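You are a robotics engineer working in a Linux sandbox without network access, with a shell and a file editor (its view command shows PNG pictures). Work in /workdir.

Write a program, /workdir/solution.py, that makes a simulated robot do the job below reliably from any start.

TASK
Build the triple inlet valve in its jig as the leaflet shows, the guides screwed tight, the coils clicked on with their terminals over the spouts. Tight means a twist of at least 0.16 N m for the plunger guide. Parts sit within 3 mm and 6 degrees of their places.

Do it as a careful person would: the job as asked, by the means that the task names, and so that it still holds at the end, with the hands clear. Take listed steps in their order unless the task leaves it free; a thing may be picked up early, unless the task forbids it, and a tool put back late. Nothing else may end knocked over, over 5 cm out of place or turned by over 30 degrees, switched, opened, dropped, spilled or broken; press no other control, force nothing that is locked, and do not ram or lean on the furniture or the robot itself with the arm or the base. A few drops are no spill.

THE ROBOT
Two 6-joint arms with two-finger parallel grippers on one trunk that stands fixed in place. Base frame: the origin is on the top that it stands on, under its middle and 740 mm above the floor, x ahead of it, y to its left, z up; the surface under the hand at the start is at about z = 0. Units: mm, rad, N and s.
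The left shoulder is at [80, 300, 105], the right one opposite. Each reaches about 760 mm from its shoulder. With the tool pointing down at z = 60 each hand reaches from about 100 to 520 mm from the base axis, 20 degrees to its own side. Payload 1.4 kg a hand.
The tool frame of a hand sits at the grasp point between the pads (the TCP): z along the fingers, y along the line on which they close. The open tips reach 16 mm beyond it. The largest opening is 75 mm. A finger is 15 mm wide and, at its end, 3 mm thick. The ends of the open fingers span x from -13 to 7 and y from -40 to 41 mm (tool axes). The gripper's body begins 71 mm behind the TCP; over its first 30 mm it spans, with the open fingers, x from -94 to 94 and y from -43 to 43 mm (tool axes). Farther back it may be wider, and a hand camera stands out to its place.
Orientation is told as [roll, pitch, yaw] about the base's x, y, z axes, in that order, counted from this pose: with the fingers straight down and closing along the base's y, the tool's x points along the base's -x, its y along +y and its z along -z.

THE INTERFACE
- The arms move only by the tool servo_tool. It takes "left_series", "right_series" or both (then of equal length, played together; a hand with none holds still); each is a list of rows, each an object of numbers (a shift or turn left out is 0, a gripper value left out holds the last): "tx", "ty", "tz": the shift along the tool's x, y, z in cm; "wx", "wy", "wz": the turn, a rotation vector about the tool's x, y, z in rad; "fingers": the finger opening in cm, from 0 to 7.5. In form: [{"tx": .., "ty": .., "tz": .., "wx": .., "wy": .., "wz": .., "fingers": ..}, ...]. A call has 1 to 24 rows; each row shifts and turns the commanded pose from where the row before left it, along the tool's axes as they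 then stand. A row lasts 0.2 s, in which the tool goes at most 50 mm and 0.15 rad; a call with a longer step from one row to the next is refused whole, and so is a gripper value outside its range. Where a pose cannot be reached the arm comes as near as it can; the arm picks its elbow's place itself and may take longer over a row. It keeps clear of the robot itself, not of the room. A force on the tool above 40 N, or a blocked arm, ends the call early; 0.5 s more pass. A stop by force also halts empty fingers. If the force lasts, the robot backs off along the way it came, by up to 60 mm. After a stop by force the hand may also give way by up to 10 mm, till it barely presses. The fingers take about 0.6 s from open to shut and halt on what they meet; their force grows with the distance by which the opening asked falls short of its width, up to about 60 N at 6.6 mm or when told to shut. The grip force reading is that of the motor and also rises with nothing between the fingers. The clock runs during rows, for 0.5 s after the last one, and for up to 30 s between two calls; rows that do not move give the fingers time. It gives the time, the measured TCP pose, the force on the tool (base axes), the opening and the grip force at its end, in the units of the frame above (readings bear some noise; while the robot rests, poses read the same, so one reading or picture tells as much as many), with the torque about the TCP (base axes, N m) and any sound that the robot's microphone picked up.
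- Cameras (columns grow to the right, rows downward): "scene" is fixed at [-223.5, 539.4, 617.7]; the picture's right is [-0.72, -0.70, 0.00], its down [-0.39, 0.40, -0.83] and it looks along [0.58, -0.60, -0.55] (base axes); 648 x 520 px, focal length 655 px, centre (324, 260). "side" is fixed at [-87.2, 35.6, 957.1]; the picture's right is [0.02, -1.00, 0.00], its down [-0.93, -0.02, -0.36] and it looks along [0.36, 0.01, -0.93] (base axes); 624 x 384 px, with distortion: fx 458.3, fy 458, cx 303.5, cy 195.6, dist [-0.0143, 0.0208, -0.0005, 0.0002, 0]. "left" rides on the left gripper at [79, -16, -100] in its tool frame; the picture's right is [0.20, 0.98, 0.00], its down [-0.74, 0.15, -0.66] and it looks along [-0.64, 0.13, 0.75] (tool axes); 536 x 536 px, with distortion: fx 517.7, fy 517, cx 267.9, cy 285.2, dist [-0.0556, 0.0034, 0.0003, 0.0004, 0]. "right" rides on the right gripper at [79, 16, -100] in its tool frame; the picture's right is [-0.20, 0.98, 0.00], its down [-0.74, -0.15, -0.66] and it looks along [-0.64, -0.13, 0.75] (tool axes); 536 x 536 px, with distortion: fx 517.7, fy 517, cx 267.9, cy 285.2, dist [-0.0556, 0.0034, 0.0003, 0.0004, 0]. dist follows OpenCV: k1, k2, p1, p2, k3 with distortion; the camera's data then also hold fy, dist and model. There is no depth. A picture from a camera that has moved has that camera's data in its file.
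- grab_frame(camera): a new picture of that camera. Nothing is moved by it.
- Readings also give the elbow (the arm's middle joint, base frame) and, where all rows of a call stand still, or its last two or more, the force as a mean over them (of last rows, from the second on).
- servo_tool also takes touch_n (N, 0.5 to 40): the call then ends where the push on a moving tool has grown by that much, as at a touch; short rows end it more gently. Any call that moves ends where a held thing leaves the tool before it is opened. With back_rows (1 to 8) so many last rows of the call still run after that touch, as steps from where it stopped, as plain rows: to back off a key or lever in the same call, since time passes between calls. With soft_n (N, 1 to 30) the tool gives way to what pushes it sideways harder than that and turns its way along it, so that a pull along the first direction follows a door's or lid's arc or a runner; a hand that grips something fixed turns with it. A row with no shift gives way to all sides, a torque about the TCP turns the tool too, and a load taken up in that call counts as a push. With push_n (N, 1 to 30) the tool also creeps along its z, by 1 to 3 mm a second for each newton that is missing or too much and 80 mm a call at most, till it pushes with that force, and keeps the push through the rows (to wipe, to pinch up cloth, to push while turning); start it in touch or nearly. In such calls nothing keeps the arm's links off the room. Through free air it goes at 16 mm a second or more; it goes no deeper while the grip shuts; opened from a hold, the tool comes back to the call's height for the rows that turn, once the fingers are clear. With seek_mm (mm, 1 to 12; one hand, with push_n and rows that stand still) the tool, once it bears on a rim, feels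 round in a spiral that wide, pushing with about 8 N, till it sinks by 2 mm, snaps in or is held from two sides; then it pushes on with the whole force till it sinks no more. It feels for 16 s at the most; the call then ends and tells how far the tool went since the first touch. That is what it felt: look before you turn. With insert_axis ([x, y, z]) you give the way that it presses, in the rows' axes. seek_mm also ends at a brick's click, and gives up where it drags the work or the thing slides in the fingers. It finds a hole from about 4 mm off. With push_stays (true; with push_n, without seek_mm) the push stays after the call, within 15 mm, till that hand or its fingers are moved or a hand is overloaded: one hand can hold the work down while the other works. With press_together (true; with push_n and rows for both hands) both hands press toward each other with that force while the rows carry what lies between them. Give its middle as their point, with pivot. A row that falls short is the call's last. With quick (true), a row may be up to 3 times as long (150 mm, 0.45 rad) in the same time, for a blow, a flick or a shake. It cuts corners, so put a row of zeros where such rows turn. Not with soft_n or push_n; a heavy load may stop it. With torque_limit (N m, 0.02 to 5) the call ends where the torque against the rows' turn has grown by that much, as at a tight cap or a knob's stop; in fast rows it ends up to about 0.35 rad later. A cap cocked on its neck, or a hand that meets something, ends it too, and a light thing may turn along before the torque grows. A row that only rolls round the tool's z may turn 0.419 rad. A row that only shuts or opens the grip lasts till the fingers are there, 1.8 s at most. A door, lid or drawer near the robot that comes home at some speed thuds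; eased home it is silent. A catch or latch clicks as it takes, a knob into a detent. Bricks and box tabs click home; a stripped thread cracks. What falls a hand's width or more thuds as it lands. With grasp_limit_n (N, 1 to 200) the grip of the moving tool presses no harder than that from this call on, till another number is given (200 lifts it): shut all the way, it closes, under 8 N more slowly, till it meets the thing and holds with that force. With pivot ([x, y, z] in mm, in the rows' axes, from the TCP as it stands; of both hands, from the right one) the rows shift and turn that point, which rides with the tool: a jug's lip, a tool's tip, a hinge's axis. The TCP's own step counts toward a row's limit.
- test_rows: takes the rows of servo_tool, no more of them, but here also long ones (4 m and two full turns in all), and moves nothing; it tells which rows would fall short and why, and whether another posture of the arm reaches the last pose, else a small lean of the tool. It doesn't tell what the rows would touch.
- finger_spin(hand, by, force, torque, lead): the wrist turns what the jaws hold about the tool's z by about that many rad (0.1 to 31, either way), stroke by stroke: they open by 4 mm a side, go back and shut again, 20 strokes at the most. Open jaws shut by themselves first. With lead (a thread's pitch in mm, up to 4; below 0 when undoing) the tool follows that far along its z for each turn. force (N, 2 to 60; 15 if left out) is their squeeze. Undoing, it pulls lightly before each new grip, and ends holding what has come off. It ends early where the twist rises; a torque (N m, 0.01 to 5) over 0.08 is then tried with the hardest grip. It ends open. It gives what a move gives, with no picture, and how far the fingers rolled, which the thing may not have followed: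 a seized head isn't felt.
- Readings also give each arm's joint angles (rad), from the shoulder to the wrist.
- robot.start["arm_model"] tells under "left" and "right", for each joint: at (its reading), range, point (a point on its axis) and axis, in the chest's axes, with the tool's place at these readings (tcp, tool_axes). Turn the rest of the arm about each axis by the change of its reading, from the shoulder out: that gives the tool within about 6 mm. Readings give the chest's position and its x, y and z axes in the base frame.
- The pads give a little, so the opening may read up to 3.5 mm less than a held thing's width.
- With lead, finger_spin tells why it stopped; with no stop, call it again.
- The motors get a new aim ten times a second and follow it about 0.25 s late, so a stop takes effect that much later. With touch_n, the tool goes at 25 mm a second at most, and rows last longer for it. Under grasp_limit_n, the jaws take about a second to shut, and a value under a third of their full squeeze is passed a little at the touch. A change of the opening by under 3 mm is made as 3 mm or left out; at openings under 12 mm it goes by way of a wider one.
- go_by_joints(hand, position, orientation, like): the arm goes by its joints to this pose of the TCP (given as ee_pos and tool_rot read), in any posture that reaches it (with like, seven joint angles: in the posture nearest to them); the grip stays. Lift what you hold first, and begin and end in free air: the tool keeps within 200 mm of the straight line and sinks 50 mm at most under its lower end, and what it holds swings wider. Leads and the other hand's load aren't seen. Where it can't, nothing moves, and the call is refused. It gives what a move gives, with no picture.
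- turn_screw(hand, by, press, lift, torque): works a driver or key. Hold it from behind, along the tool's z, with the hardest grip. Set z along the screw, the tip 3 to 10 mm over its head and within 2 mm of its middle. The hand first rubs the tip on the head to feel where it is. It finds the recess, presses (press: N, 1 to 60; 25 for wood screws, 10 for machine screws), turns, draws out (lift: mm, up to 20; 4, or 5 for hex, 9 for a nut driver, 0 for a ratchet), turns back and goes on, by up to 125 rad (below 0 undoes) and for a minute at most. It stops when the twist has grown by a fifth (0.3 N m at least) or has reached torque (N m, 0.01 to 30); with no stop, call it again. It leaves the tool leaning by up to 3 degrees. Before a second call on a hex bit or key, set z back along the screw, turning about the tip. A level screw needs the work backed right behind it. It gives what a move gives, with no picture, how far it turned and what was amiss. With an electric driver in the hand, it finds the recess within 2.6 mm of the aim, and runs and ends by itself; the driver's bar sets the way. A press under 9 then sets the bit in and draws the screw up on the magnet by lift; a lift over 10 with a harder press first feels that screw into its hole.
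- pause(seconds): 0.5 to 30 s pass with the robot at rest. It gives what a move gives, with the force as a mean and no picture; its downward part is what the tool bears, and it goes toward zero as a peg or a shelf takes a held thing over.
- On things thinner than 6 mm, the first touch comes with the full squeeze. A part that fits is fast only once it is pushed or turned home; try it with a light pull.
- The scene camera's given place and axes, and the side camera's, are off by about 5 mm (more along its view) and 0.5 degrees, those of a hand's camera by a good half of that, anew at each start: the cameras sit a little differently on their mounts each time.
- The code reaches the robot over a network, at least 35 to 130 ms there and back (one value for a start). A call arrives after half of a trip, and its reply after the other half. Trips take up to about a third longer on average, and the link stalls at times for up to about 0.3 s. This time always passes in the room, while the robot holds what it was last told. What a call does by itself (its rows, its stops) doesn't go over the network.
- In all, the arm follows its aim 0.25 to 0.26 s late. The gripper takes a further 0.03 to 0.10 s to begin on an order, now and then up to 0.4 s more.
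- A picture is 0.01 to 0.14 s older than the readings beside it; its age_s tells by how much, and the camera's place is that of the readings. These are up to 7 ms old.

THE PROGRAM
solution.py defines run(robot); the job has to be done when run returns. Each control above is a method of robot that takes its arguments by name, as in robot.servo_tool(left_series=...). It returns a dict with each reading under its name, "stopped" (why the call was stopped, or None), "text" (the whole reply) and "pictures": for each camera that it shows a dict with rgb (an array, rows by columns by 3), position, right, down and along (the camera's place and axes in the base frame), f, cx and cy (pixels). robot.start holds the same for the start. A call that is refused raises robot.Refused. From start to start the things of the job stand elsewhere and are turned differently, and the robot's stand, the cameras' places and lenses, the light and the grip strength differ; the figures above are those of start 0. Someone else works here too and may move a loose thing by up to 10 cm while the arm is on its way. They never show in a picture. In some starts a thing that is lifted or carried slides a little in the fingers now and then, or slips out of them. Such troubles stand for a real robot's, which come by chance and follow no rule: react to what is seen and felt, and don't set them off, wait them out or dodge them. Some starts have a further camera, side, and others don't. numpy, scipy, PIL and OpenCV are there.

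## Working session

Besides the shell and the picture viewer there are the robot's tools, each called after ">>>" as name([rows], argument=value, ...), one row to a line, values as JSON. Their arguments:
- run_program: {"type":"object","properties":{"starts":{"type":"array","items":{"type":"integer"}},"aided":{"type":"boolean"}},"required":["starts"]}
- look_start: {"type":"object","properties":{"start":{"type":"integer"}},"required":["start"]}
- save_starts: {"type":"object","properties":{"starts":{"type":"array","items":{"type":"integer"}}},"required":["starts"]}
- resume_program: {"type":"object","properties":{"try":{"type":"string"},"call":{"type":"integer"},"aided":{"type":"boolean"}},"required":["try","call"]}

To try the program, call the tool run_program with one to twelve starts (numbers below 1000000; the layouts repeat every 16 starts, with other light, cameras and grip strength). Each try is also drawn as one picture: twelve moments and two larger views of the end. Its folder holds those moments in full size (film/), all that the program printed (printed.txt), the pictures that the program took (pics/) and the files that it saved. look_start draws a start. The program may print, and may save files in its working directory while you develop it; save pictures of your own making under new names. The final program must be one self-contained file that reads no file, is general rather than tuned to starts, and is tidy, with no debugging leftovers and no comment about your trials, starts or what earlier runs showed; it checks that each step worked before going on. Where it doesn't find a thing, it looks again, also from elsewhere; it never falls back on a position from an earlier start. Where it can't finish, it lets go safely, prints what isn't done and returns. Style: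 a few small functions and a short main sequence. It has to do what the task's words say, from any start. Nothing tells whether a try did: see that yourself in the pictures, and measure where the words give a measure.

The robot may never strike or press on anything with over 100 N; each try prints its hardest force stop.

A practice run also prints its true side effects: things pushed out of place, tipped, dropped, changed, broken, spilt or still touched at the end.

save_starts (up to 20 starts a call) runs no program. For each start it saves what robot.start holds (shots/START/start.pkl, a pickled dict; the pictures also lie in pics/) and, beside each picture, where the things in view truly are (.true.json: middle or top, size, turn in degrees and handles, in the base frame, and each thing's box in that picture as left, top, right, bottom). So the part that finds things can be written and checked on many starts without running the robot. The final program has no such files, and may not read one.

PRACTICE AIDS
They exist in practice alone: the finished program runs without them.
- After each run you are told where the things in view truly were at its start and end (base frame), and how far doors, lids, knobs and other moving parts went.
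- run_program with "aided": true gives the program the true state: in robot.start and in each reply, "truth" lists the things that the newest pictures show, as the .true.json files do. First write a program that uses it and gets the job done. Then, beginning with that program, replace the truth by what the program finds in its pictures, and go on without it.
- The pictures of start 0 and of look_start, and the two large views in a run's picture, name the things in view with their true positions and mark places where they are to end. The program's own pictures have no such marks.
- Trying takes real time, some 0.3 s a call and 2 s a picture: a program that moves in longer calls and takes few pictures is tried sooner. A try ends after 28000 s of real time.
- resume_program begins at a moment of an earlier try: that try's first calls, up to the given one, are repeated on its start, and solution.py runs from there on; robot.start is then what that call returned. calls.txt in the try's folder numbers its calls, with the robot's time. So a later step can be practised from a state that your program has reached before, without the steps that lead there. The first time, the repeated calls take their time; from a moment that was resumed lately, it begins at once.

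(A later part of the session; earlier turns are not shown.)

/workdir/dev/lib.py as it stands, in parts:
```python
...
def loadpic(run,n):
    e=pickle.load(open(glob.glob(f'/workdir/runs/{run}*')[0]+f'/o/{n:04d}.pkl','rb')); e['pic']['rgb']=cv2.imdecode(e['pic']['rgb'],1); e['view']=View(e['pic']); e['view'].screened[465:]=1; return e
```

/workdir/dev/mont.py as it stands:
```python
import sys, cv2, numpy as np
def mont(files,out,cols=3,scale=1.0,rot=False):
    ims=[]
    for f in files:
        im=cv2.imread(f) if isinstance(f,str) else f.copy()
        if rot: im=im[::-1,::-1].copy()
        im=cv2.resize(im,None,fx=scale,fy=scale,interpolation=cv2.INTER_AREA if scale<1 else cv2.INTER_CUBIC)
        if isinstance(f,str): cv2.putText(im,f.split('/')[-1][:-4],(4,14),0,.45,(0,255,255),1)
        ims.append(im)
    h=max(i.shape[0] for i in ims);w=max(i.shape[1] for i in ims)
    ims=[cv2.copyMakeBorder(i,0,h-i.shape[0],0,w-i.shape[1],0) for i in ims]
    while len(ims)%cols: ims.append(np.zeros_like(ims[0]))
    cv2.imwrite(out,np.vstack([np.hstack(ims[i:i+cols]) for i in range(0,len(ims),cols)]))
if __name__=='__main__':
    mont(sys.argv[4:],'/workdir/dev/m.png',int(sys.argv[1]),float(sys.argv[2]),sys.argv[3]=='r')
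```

View /workdir/dev/m.png

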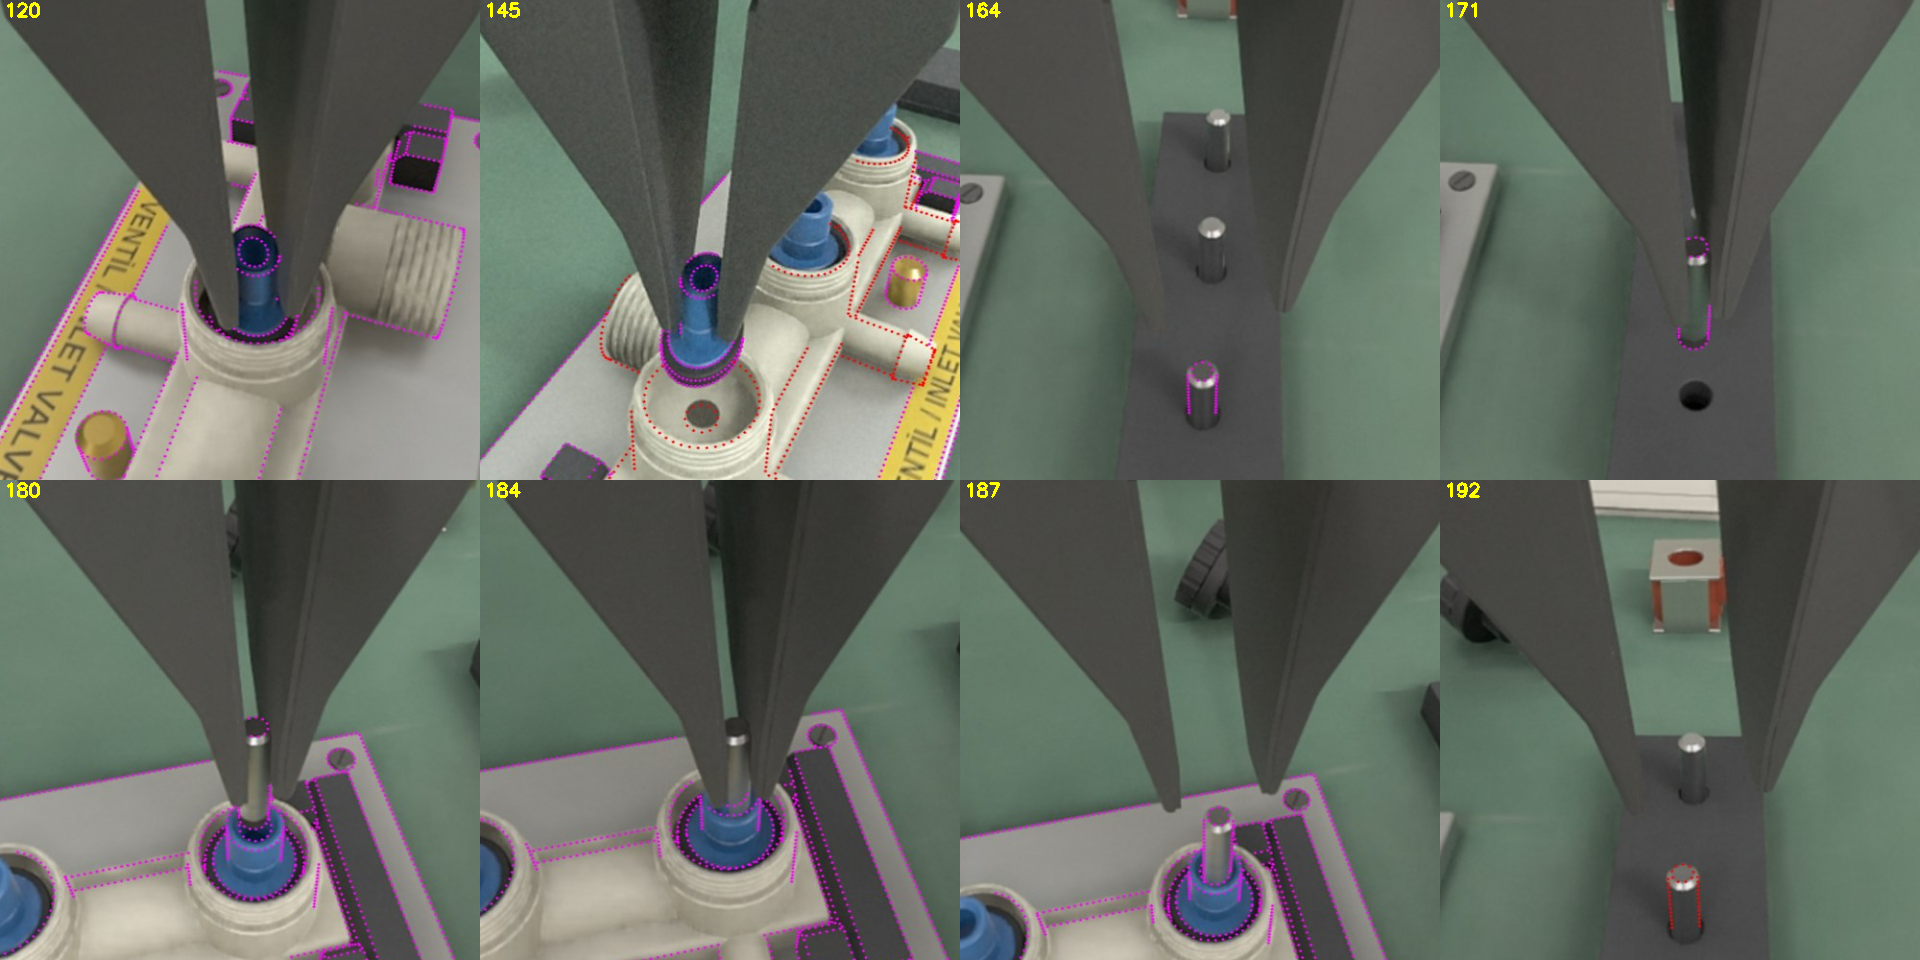

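```bash
cd /workdir; cat > dev/t5.py <<'EOF'
from lib import *
ims=[]
for r,n in (('008',41),('008',63),('011',159),('011',187)):
    e=loadpic(r,n); im=e['view'].rgb[::-1,::-1,::-1]; im=np.uint8(np.clip((im-50)*1.45,0,255)); ims.append(cv2.resize(im[190:510,60:460],None,fx=2.4,fy=2.4,interpolation=cv2.INTER_CUBIC))
mont(ims,'dev/m.png',2)
EOF
python3 dev/t5.py
```

```text
(no output)
```

View /workdir/dev/m.png

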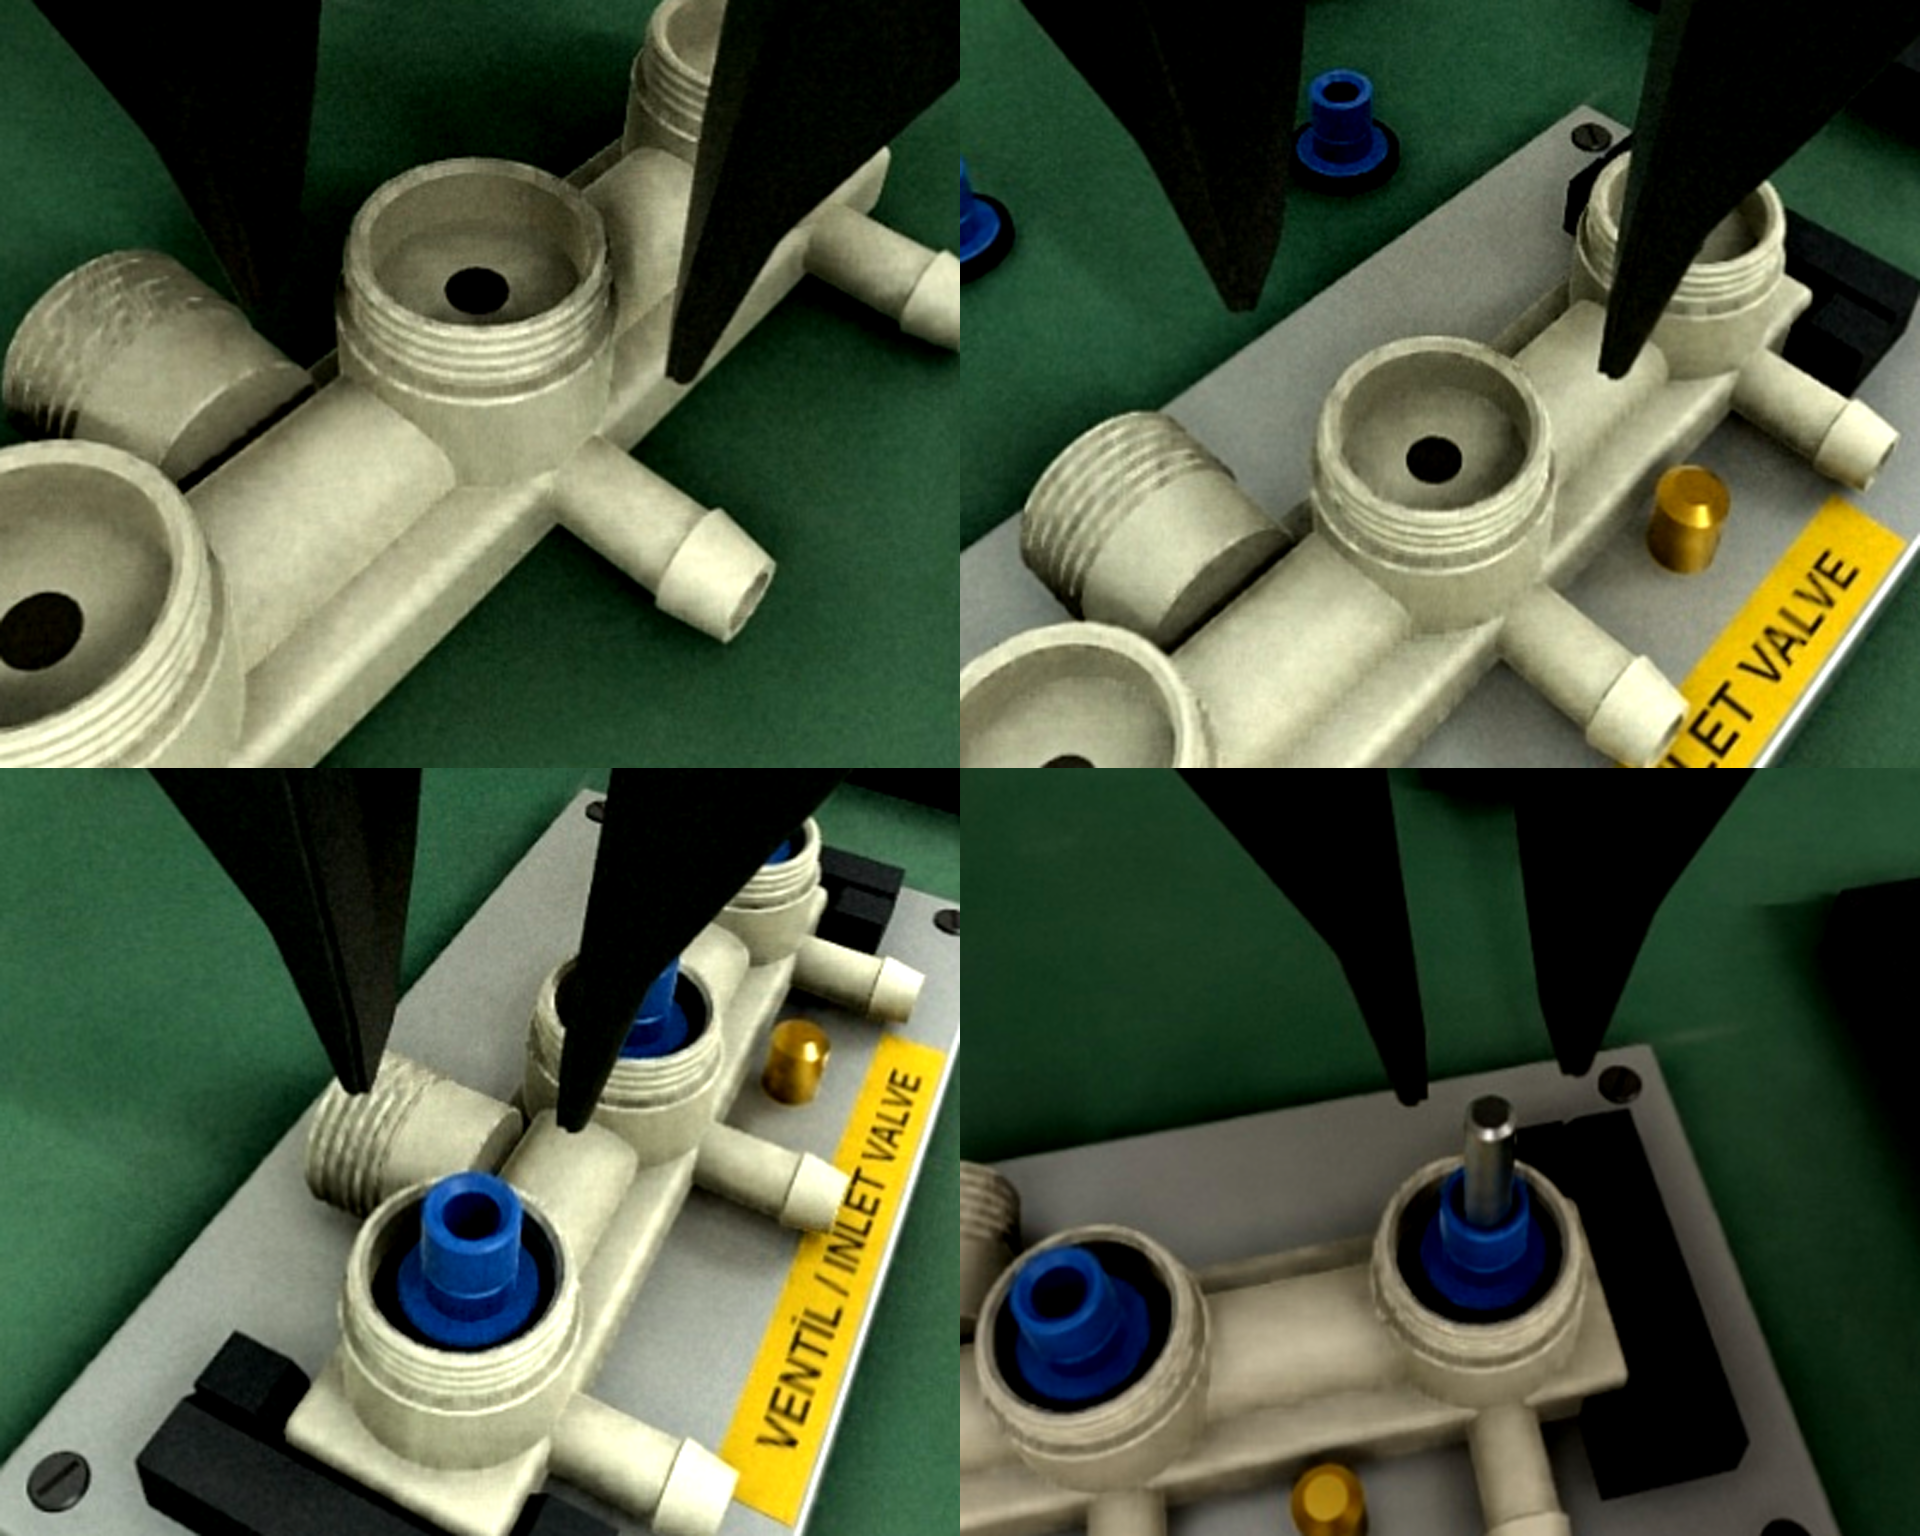

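```bash
cd /workdir && ls . src dev runs && wc -l src/*.py dev/*.py && cat build.py && cat src/a_geom.py src/b_solid.py
```

```text
.:
build.py
dev
pics
runs
shots
solution.py
src
start0

dev:
base.py
cal.pkl
cal1.py
cal2.py
fing.py
fing2.py
fing3.py
fingp.pkl
fit2.py
fitjig.py
jigp.pkl
lib.py
lm.py
m.png
m1.png
m2.png
mont.py
ov.py
rect.py
room.py
scene0.png
scene1.png
shapes.py
sheet.py
side0.png
side1.png
steps.py
stiff.py
t1.py
t2.py
t3.py
t4.py
t5.py
ws.py
x_log.py
x_mech.py
x_steps.py
zoom.py

runs:
002_start1
003_start0
004_start0
005_start4
005_start5
005_start9
006_start0
006_start5
007_start5
008_start9
009_start9
010_start9
011_start9

src:
a_geom.py
b_solid.py
c_view.py
d_parts.py
e_chain.py
f_arm.py
g_room.py
h_measure.py
k_handle.py
l_task.py
   86 src/a_geom.py
  102 src/b_solid.py
  106 src/c_view.py
  113 src/d_parts.py
   57 src/e_chain.py
  177 src/f_arm.py
  181 src/g_room.py
   98 src/h_measure.py
  115 src/k_handle.py
   13 src/l_task.py
   78 dev/base.py
   18 dev/cal1.py
   25 dev/cal2.py
   16 dev/fing.py
   29 dev/fing2.py
   21 dev/fing3.py
   20 dev/fit2.py
   21 dev/fitjig.py
   50 dev/lib.py
    7 dev/lm.py
   15 dev/mont.py
    8 dev/ov.py
   18 dev/rect.py
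   13 dev/room.py
   66 dev/shapes.py
   19 dev/sheet.py
   16 dev/steps.py
   13 dev/stiff.py
   14 dev/t1.py
    7 dev/t2.py
   16 dev/t3.py
    7 dev/t4.py
    5 dev/t5.py
   15 dev/ws.py
   88 dev/x_log.py
   39 dev/x_mech.py
   18 dev/x_steps.py
   11 dev/zoom.py
 1721 total
import sys,glob,base64,zlib
mods=sorted(glob.glob('/workdir/src/[a-z]_*.py'))
s=''.join(open(f).read() for f in mods)
res='RESUME=None\n'
for t in sys.argv[1:]:
    if '@' in t:
        r,n=t.split('@'); d=glob.glob(f'/workdir/runs/{r}*')[0]
        res=f"RESUME=({base64.b64encode(zlib.compress(open(f'{d}/state_{n}.pkl','rb').read()))!r},{n})\n"
    else: s+='\n\n'+open(f'/workdir/dev/{t}.py').read()
if sys.argv[1:]: s+='\n'+res
open('/workdir/solution.py','w').write(s.rstrip('\n')+'\n')
compile(s,'solution.py','exec'); print(len(s.split('\n')),'lines')
"""Builds the triple inlet valve in its jig.

The parts are found by colour and then measured by fitting their edges in the hand cameras'
pictures. Every such fit also corrects the model of the arm, so that the hand can be set
against the work to a fraction of a millimetre. Units: mm, rad, N.
"""
import itertools

import cv2
import numpy as np
from scipy.linalg import block_diag
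from scipy.sparse.csgraph import dijkstra
from scipy.spatial import ConvexHull
from scipy.spatial.transform import Rotation

# ---------------------------------------------------------------- poses (4 x 4)

X, Y, Z = np.eye(3)
DEG = np.pi / 180
DOWN = np.diag([-1.0, 1.0, -1.0, 1.0])


class Trouble(Exception):
    """A step that did not work out."""


def pose(axes=np.eye(3), at=(0, 0, 0)):
    T = np.eye(4)
    T[:3, :3], T[:3, 3] = axes, at
    return T


def shift(x=0.0, y=0.0, z=0.0):
    return pose(at=(x, y, z))


def turn(vector):
    return pose(cv2.Rodrigues(np.array(vector, float))[0])


def turns(axis, angles):
    """Turns about one of the coordinate axes, for an array of angles."""
    T = np.tile(np.eye(4), np.shape(angles) + (1, 1))
    i, j = (np.argmax(axis) + 1) % 3, (np.argmax(axis) + 2) % 3
    T[..., i, i] = T[..., j, j] = np.cos(angles)
    T[..., j, i], T[..., i, j] = np.sin(angles), -np.sin(angles)
    return T


def inv(T):
    return pose(T[:3, :3].T, -T[:3, :3].T @ T[:3, 3])


def apply(T, points):
    points = np.asarray(points, float)
    return points @ np.swapaxes(T[..., :3, :3], -1, -2) + (T[..., None, :3, 3] if points.ndim > 1 else T[..., :3, 3])


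def step(six):
    """The pose of a shift and a rotation vector."""
    return shift(*six[:3]) @ turn(six[3:])


def as_step(T):
    return np.r_[T[:3, 3], Rotation.from_matrix(T[:3, :3]).as_rotvec()]


def norm(v):
    return np.linalg.norm(v, axis=-1)


def unit(v):
    return v / (norm(v)[..., None] + 1e-12)


def spread(*sigmas):
    """Covariance of a pose from three sigmas in mm and three in degrees."""
    return np.diag(np.square(np.r_[sigmas[:3], np.radians(sigmas[3:])]))


def adjoint(T):
    """Carries a small step from the frame T into its parent frame."""
    R = T[:3, :3]
    return np.block([[R, np.cross(T[:3, 3], R.T).T], [np.zeros((3, 3)), R]])



# ---------------------------------------------------------------- solids

def along_line(a, b, gap):
    n = max(1, int(norm(b - a) / gap + 0.51))
    return a + np.outer((np.arange(n) + 0.5) / n, b - a), np.tile(unit(b - a), (n, 1))


class Block:
    """The convex hull of some corners; `lines` lists the pairs of them whose edges show."""

    def __init__(self, corners, lines=None):
        self.corners = np.array(corners, float)
        hull = ConvexHull(self.corners)
        self.planes = hull.equations
        self.lines = lines if lines is not None else [
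            sorted(set(hull.simplices[i]) & set(hull.simplices[j])) for i, near in enumerate(hull.neighbors)
            for j in near if i < j and self.planes[i, :3] @ self.planes[j, :3] < 0.99]

    def edges(self, eye, gap):
        return [along_line(self.corners[a], self.corners[b], gap) for a, b in sorted(self.lines)]

    def hides(self, points, rays):
        depth = points @ self.planes[:, :3].T + self.planes[:, 3] + 0.1
        rate = rays @ self.planes[:, :3].T + 1e-9
        cut = -depth / rate
        enter = np.where(rate < 0, cut, 0).max(1).clip(0)
        return enter < np.where(rate > 0, cut, 1e3).min(1)


class Lathe:
    """A turned solid from its (radius, height) outline; `rings` lists the corners that show."""

    def __init__(self, outline, rings=None):
        self.outline = np.array(outline, float)
        self.rings = [i for i in (range(len(outline)) if rings is None else rings) if outline[i][0] > 0]
        radius, (low, high) = self.outline[:, 0].max(), np.sort(self.outline[:, 1])[[0, -1]]
        self.corners = np.array([(r * np.cos(a), r * np.sin(a), z)
                                 for a in np.arange(10) * np.pi / 5 for r, z in outline if r > 0])
        self.middle, self.size = Z * (low + high) / 2, np.hypot(radius, (high - low) / 2)
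        self.origin = np.array([-radius - 1, low - 1])
        cut = np.zeros((int((high - low + 2) * 10), int((radius + 1) * 20)), np.uint8)
        for side in (1, -1):
            cv2.fillPoly(cut, [np.int32((self.outline * (side, 1) - self.origin) * 10 + 0.5)], 1)
        self.cut = cv2.erode(cut, np.ones((5, 5), np.uint8))

    def edges(self, eye, gap):
        found = []
        for r, z in self.outline[self.rings]:
            a = np.linspace(0, 2 * np.pi, max(8, int(6.283 * r / gap)), endpoint=False)
            found.append((np.c_[r * np.cos(a), r * np.sin(a), 0 * a + z], np.c_[-np.sin(a), np.cos(a), 0 * a]))
        for (r, z), (r2, z2) in zip(self.outline, self.outline[1:]):
            cosine = (r + (r - r2) / (z2 - z) * (z - eye[2])) / np.hypot(*eye[:2]) if z2 > z + 1 else 2
            for a in np.arctan2(eye[1], eye[0]) + np.arccos(cosine) * np.array([1, -1]) if abs(cosine) < 1 else ():
                out = np.array([np.cos(a), np.sin(a), 0])
                found.append(along_line(r * out + z * Z, r2 * out + z2 * Z, gap))
        return found

    def hides(self, points, rays):
        ahead = np.sum((self.middle - points) * rays, 1)
        near = (norm(points + ahead[:, None] * rays - self.middle) < self.size) & (ahead > -self.size)
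        hidden = np.zeros(len(points), bool)
        if near.any():
            t = np.linspace((ahead[near] - self.size).clip(0.2), ahead[near] + self.size, 40, axis=1)
            P = points[near, None] + t[..., None] * rays[near, None]
            cell = np.float32((np.dstack([np.hypot(P[..., 0], P[..., 1]), P[..., 2]]) - self.origin) * 10)
            hidden[near] = cv2.remap(self.cut, cell, None, cv2.INTER_NEAREST).any(1)
        return hidden


def box(xs, ys, zs):
    return Block(list(itertools.product(xs, ys, zs)))


def rod(radius, low, high, rings=None):
    return Lathe([(0, low), (radius, low), (radius, high), (0, high)], rings)


def model(*solids):
    """A model is a list of (solid, pose)."""
    return [(solid, np.eye(4)) for solid in solids]


def placed(T, parts):
    return [(solid, T @ at) for solid, at in parts]


def visible_edges(parts, eye, gap, screens=()):
    """Points on the edges of a model that are seen from `eye`, and the edges' directions there."""
    points, ways = [], []
    for solid, at in parts:
        for P, way in solid.edges(apply(np.linalg.inv(at), eye), gap):
            points.append(apply(at, P))
            ways.append(way @ at[:3, :3].T)
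    points, ways = np.vstack(points), np.vstack(ways)
    shown = np.arange(len(points))
    for solid, at in [*parts, *screens]:
        back = np.linalg.inv(at)
        P = apply(back, points[shown])
        shown = shown[~solid.hides(P, unit(apply(back, eye) - P))]
    return points, ways, shown
```

```bash
cd /workdir && cat src/c_view.py src/d_parts.py
```

```text
# ---------------------------------------------------------------- pictures and model fitting

class View:
    """A picture without its distortion, and its camera's pose."""

    def __init__(self, picture):
        self.K = np.array([[picture["f"], 0, picture["cx"]],
                           [0, picture.get("fy", picture["f"]), picture["cy"]], [0, 0, 1.0]])
        self.rgb = cv2.undistort(np.float32(picture["rgb"]), self.K, np.array(picture.get("dist", np.zeros(5))))
        axes = np.c_[picture["right"], picture["down"], picture["along"]]
        self.pose = pose(Rotation.from_matrix(axes).as_matrix(), picture["position"])
        smooth = cv2.GaussianBlur(self.rgb, (0, 0), 0.7)
        level = cv2.GaussianBlur(self.rgb.mean(2), (0, 0), 2.5)[..., None] + 40
        self.slopes = [cv2.Sobel(smooth, cv2.CV_32F, *d, scale=1 / 8) / level for d in ((1, 0), (0, 1))]
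        self.screened = np.zeros(self.rgb.shape[:2], np.uint8)

    def project(self, points):
        """Pixels of points in the camera's frame."""
        return (points / points[..., 2:].clip(1))[..., :2] * np.diag(self.K)[:2] + self.K[:2, 2]

    def shows(self, pixels, margin=4):
        size = np.array(self.rgb.shape[1::-1])
        column, row = np.int32(pixels.clip(0, size - 1)).T
        return ((pixels > margin) & (pixels < size - margin)).all(-1) & (self.screened[row, column] == 0).T

    def contrast(self, pixels, normals):
        """How much of an edge lies at the pixels, across the normals."""
        gx, gy = (cv2.remap(g, np.float32(pixels), None, cv2.INTER_LINEAR) for g in self.slopes)
        nx, ny = normals[:, 0, None, None], normals[:, 1, None, None]
        return np.sqrt(np.sum((gx * nx + gy * ny) ** 2 - (gy * nx - gx * ny) ** 2, 2).clip(0))

    def edge_peaks(self, pixels, normals, reach):
        """Offsets and strengths (0 to 1) of the edges met along each normal."""
        offsets = np.arange(-reach - 1, reach + 2.0)
        g = self.contrast(pixels[:, None] + offsets[:, None] * normals[:, None], normals)
        before, here, after = g[:, :-2], g[:, 1:-1], g[:, 2:]
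        peak = (here > before) & (here >= after)
        fine = np.where(peak, (before - after) / (2 * (before + after - 2 * here) - 1e-9), 0)
        return offsets[1:-1] + fine, peak * here ** 2 / (here ** 2 + 0.04 ** 2)

    def outline(self, parts, T, screens=(), gap=5.0):
        """Edge points of a model at T (camera frame): points, pixels, normals, d(offset)/d(step)."""
        eye = inv(T)[:3, 3]
        points, ways, shown = visible_edges(parts, eye, gap * np.linalg.norm(eye) / self.K[0, 0],
                                            placed(inv(T), screens))
        shown = shown[self.shows(self.project(apply(T, points[shown])))]
        return (points[shown], *self.linearise(points[shown], ways[shown], T))

    def linearise(self, points, ways, T):
        P = apply(T, points)
        pixels = self.project(P)
        way = unit(self.project(P + 0.01 * ways @ T[:3, :3].T) - pixels)
        normals = way[:, ::-1] * (1, -1)
        pull = np.c_[normals, -np.sum(normals * P[:, :2], 1) / P[:, 2]] * self.K[0, 0] / P[:, 2:] @ T[:3, :3]
        return pixels, normals, np.c_[pull, np.cross(points, pull)]


def match(offsets, strengths, expected, width):
    """For each edge point the offset that it is drawn to, and how strongly."""
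    w = strengths * np.exp(-0.5 * ((offsets - expected[:, None]) / width) ** 2)
    total = w.sum(1)
    return np.sum(w * offsets, 1) / (total + 1e-9), total / (total + 0.3)


def refine(view, parts, start, prior, cov, screens=(), widths=(4, 2, 1, 1)):
    """Fits a model's pose (camera frame) to the edges. Returns pose, covariance and score."""
    T, known = start, np.linalg.inv(cov)
    info, score = known, 0.0
    for width in widths:
        _, pixels, normals, J = view.outline(parts, T, screens)
        if len(pixels) < 12:
            return T, cov, 0.0
        offsets, strengths = view.edge_peaks(pixels, normals, int(3 * width + 2))
        off, delta = as_step(inv(prior) @ T), np.zeros(6)
        for _ in range(8):
            target, weight = match(offsets, strengths, J @ delta, width)
            A = J.T * weight / (2.0 * width) ** 2
            info = A @ J + known
            delta = np.linalg.solve(info, A @ target - known @ off)
        T = T @ step(delta)
        score = np.mean((strengths * np.exp(-0.5 * (offsets - (J @ delta)[:, None]) ** 2)).max(1))
    return T, np.linalg.inv(info), score


def slide(view, parts, T, reach, screens=()):
    """Slides a model's outline over the picture by up to `reach` pixels. Returns score and pose."""
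    _, pixels, normals, _ = view.outline(parts, T, screens, gap=8.0)
    if len(pixels) < 12:
        return 0.0, T
    if not hasattr(view, "maps"):
        gx, gy = view.slopes
        view.maps = []
        for a in np.arange(12) * np.pi / 12:
            g = np.sum((gx * np.cos(a) + gy * np.sin(a)) ** 2 - 3 * (gy * np.cos(a) - gx * np.sin(a)) ** 2, 2).clip(0)
            g = cv2.dilate(np.float32(g / (g + 0.04 ** 2) * (view.screened == 0)), np.ones((3, 3)))
            view.maps.append(np.pad(cv2.GaussianBlur(g, (0, 0), 1.3), 300))
    bins = np.round(np.arctan2(normals[:, 1], normals[:, 0]) * 12 / np.pi).astype(int) % 12
    reach = int(min(reach, 280))
    votes = sum(view.maps[b][v - reach:v + reach + 1:2, u - reach:u + reach + 1:2]
                for b, (u, v) in zip(bins, np.int32(pixels + 300.5))) / len(pixels)
    dv, du = 2 * np.array(np.unravel_index(votes.argmax(), votes.shape)) - reach
    centre = pixels.mean(0)
    rays = unit(np.c_[[centre, centre + (du, dv)], [1, 1]] @ np.linalg.inv(view.K).T)
    return votes.max(), turn(np.cross(*rays)) @ T

# ---------------------------------------------------------------- the things of the job

PITCH = 55.0
ALONG_X = turn(Y * 90 * DEG)
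ALONG_Y = turn(X * -90 * DEG)
LYING = shift(0, 0, 20) @ turn(Y * 109 * DEG) @ shift(0, 0, -7)


def jig_model():
    """The plate with its label, cradles, screws and pin; the spouts are to point along -x."""
    parts = model(box((-49.6, 49.6), (-99.4, 99.4), (0, 8)), box((-48, -36), (-50, 50), (7, 8.05)))
    for s in (1, -1):
        bar = [(75.8, 8), (87.8, 8), (87.8, 20), (78.3, 20), (75.8, 17.4)]
        parts += model(Block([(x, s * y, z) for x in (-28.8, 28.8) for y, z in bar]))
        for t in (1, -1):
            cheek = [(16.8, 8), (28.8, 8), (28.8, 20), (19.3, 20), (16.8, 17.4)]
            parts += model(Block([(t * x, s * y, z) for y in (66.8, 75.8) for x, z in cheek]))
            parts += placed(shift(t * 41, s * 91), model(rod(4.05, 7, 8.2, [2])))
    return parts + placed(shift(-24, -27.5), model(rod(4.95, 8, 19.7)))


def rack_model():
    parts = model(box((-62.4, 62.4), (-17.8, 17.8), (0, 15.8)))
    return parts + [(rod(4, 15, 15.85, [2]), shift(x)) for x in (-40, 0, 40)]


def body_model():
    cup = model(Lathe([(0, 10.3), (14.7, 10.3), (14.5, 32.5), (13, 34), (11.8, 34), (11.8, 27), (0, 27)], [4]),
                rod(3.45, 26, 27.1, [2]))
    spout = model(Lathe([(0, 14), (5.45, 14), (5.45, 30.8), (6.15, 30.8), (4.9, 38.4), (0, 38.4)], [3, 4]))
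    parts = model(box((-15.9, 15.9), (-75, 75), (0, 10.3)))
    for y in (-PITCH, 0, PITCH):
        parts += placed(shift(0, y), cup) + placed(shift(0, y, 7.5) @ inv(ALONG_X), spout)
    parts += placed(shift(0, 27.5, 15) @ ALONG_X, model(rod(12.5, 9.2, 36.4), rod(9, 35, 36.5, [2])))
    return parts + placed(shift(0, 0, 13.3) @ ALONG_Y, model(rod(9, -PITCH, PITCH, [])))


def diaphragm_model():
    return model(Lathe([(0, 1.6), (11, 1.6), (11, 3.3), (9.06, 3.3), (9.06, 4.5), (5.85, 4.5), (5.85, 19), (5, 19),
                        (3.3, 18.3), (3.3, 8), (0, 8)], [1, 2, 4, 6, 8]))


def plunger_model():
    return model(Lathe([(0, 0), (2.2, 0), (3, 0.8), (3, 29.2), (2.2, 30), (0, 30)], [2, 4]))


def guide_model():
    return model(Lathe([(0, 25), (7.5, 25), (7.5, 9.1), (16, 9.1), (16, 0), (18.55, 0), (18.55, 14.4), (10.25, 14.4),
                        (10.25, 24.8), (6.1, 24.8), (6.1, 50.2), (5.3, 51), (0, 51)], [2, 4, 5, 6, 8, 9, 11]))


def coil_model():
    """The terminals point along -x."""
    parts = model(*(box((-12.35, 12.35), (-14.2, 14.2), zs) for zs in ((0, 1.2), (22.8, 24))),
                  rod(6.25, 23, 24.05, [2]), rod(13, 1.2, 22.8, [1]), box((-18.8, -10), (-7.9, 7.9), (9.3, 20.3)))
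    for s in (1, -1):
        parts += model(box((-8.4, 8.4), (s * 13.2, s * 14.2), (1.2, 22.8)),
                       box((-26.9, -18.8), (s * 3.6, s * 4.4), (11.8, 17.3)))
    return parts


def leaflet_model():
    return model(Block([(x, y, z) for y in (-210, 210) for x, z in ((-96, 0), (96, 0), (0, 265))]))


FINGER = [(7.3, 0, 16), (7.3, 2.85, 16), (-4.65, 0, 16), (-4.65, 2.85, 16),
          (7.55, 0.8, -10.9), (7.55, 7.4, -10.9), (-28.3, 0.8, -10.9), (-28.3, 3, -10.9),
          (8, 3, -48), (7.9, 22.4, -48), (-58.8, 2.85, -48), (-58.8, 10, -48),
          (8, 3, -68), (8, 30, -68), (-94, 3, -68), (-94, 12, -68)]
FINGERS = {side: model(*(Block(np.array(FINGER[i:i + 8]) * (1, side, 1), lines) for i, lines in
                         ((0, [(0, 1), (0, 2), (1, 5), (2, 6)]), (4, [(1, 5), (2, 6)]), (8, [])))) for side in (1, -1)}


def fingers_model(opening):
    return [part for side in (1, -1) for part in placed(shift(0, side * opening / 2), FINGERS[side])]


def grips(tips, middle, yaws, leans):
    """Tool poses that hold a part's upright axis at the height `middle`, the lowest fingertip at `tips`."""
    found = []
    for yaw, lean in itertools.product(np.radians(yaws), np.radians(leans)):
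        beyond = (middle - tips - 6 * abs(np.sin(lean))) / np.cos(lean)
        found.append(shift(0, 0, middle) @ turn(Z * yaw) @ DOWN @ turn(Y * lean) @ shift(-0.5, 0, beyond - 16))
    return np.array(found)


class Kind:
    """What is known of a sort of thing: its shape, and where and how hard it is gripped."""

    def __init__(self, name, parts, width=0.0, squeeze=0.0, holds=(), is_round=False):
        self.name, self.parts, self.width, self.squeeze = name, parts, width, squeeze
        self.holds, self.is_round = holds, is_round
        self.spins = turns(Z, np.radians(np.arange(0, 360, 15 if is_round else 360)))
        corners = np.vstack([apply(at, solid.corners) for solid, at in parts])
        hull = ConvexHull(corners)
        self.corners, self.planes = corners[hull.vertices], np.unique(hull.equations.round(3), axis=0)
        self.middle = (corners.min(0) + corners.max(0)) / 2
        self.size, self.height = norm(corners - self.middle).max(), corners[:, 2].max()


LEANS = (0, 10, -10, 20, -20, 30, -30, 40, -40)
JIG = Kind("jig", jig_model())
RACK = Kind("rack", rack_model())
LEAFLET = Kind("leaflet", leaflet_model())
BODY = Kind("valve body", body_model(), 29, 35, grips(24.5, 30, range(0, 360, 30), LEANS))
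DIAPHRAGM = Kind("diaphragm", diaphragm_model(), 11.7, 3, grips(8.5, 14.5, [0], LEANS), True)
PLUNGER = Kind("plunger", plunger_model(), 6, 20, grips(17, 24, [0], LEANS), True)
GUIDE = Kind("plunger guide", guide_model(), 20.5, 25, grips(16.5, 21.5, [0], LEANS), True)
LYING_GUIDE = Kind("plunger guide", placed(LYING, GUIDE.parts), 37, 25,
                   grips(12, 20, (0, 180), (*LEANS, 35, -35, 44, -44)))
COIL = Kind("coil", coil_model(), 28.4, 40, grips(8, 16, (0, 180), LEANS))
```

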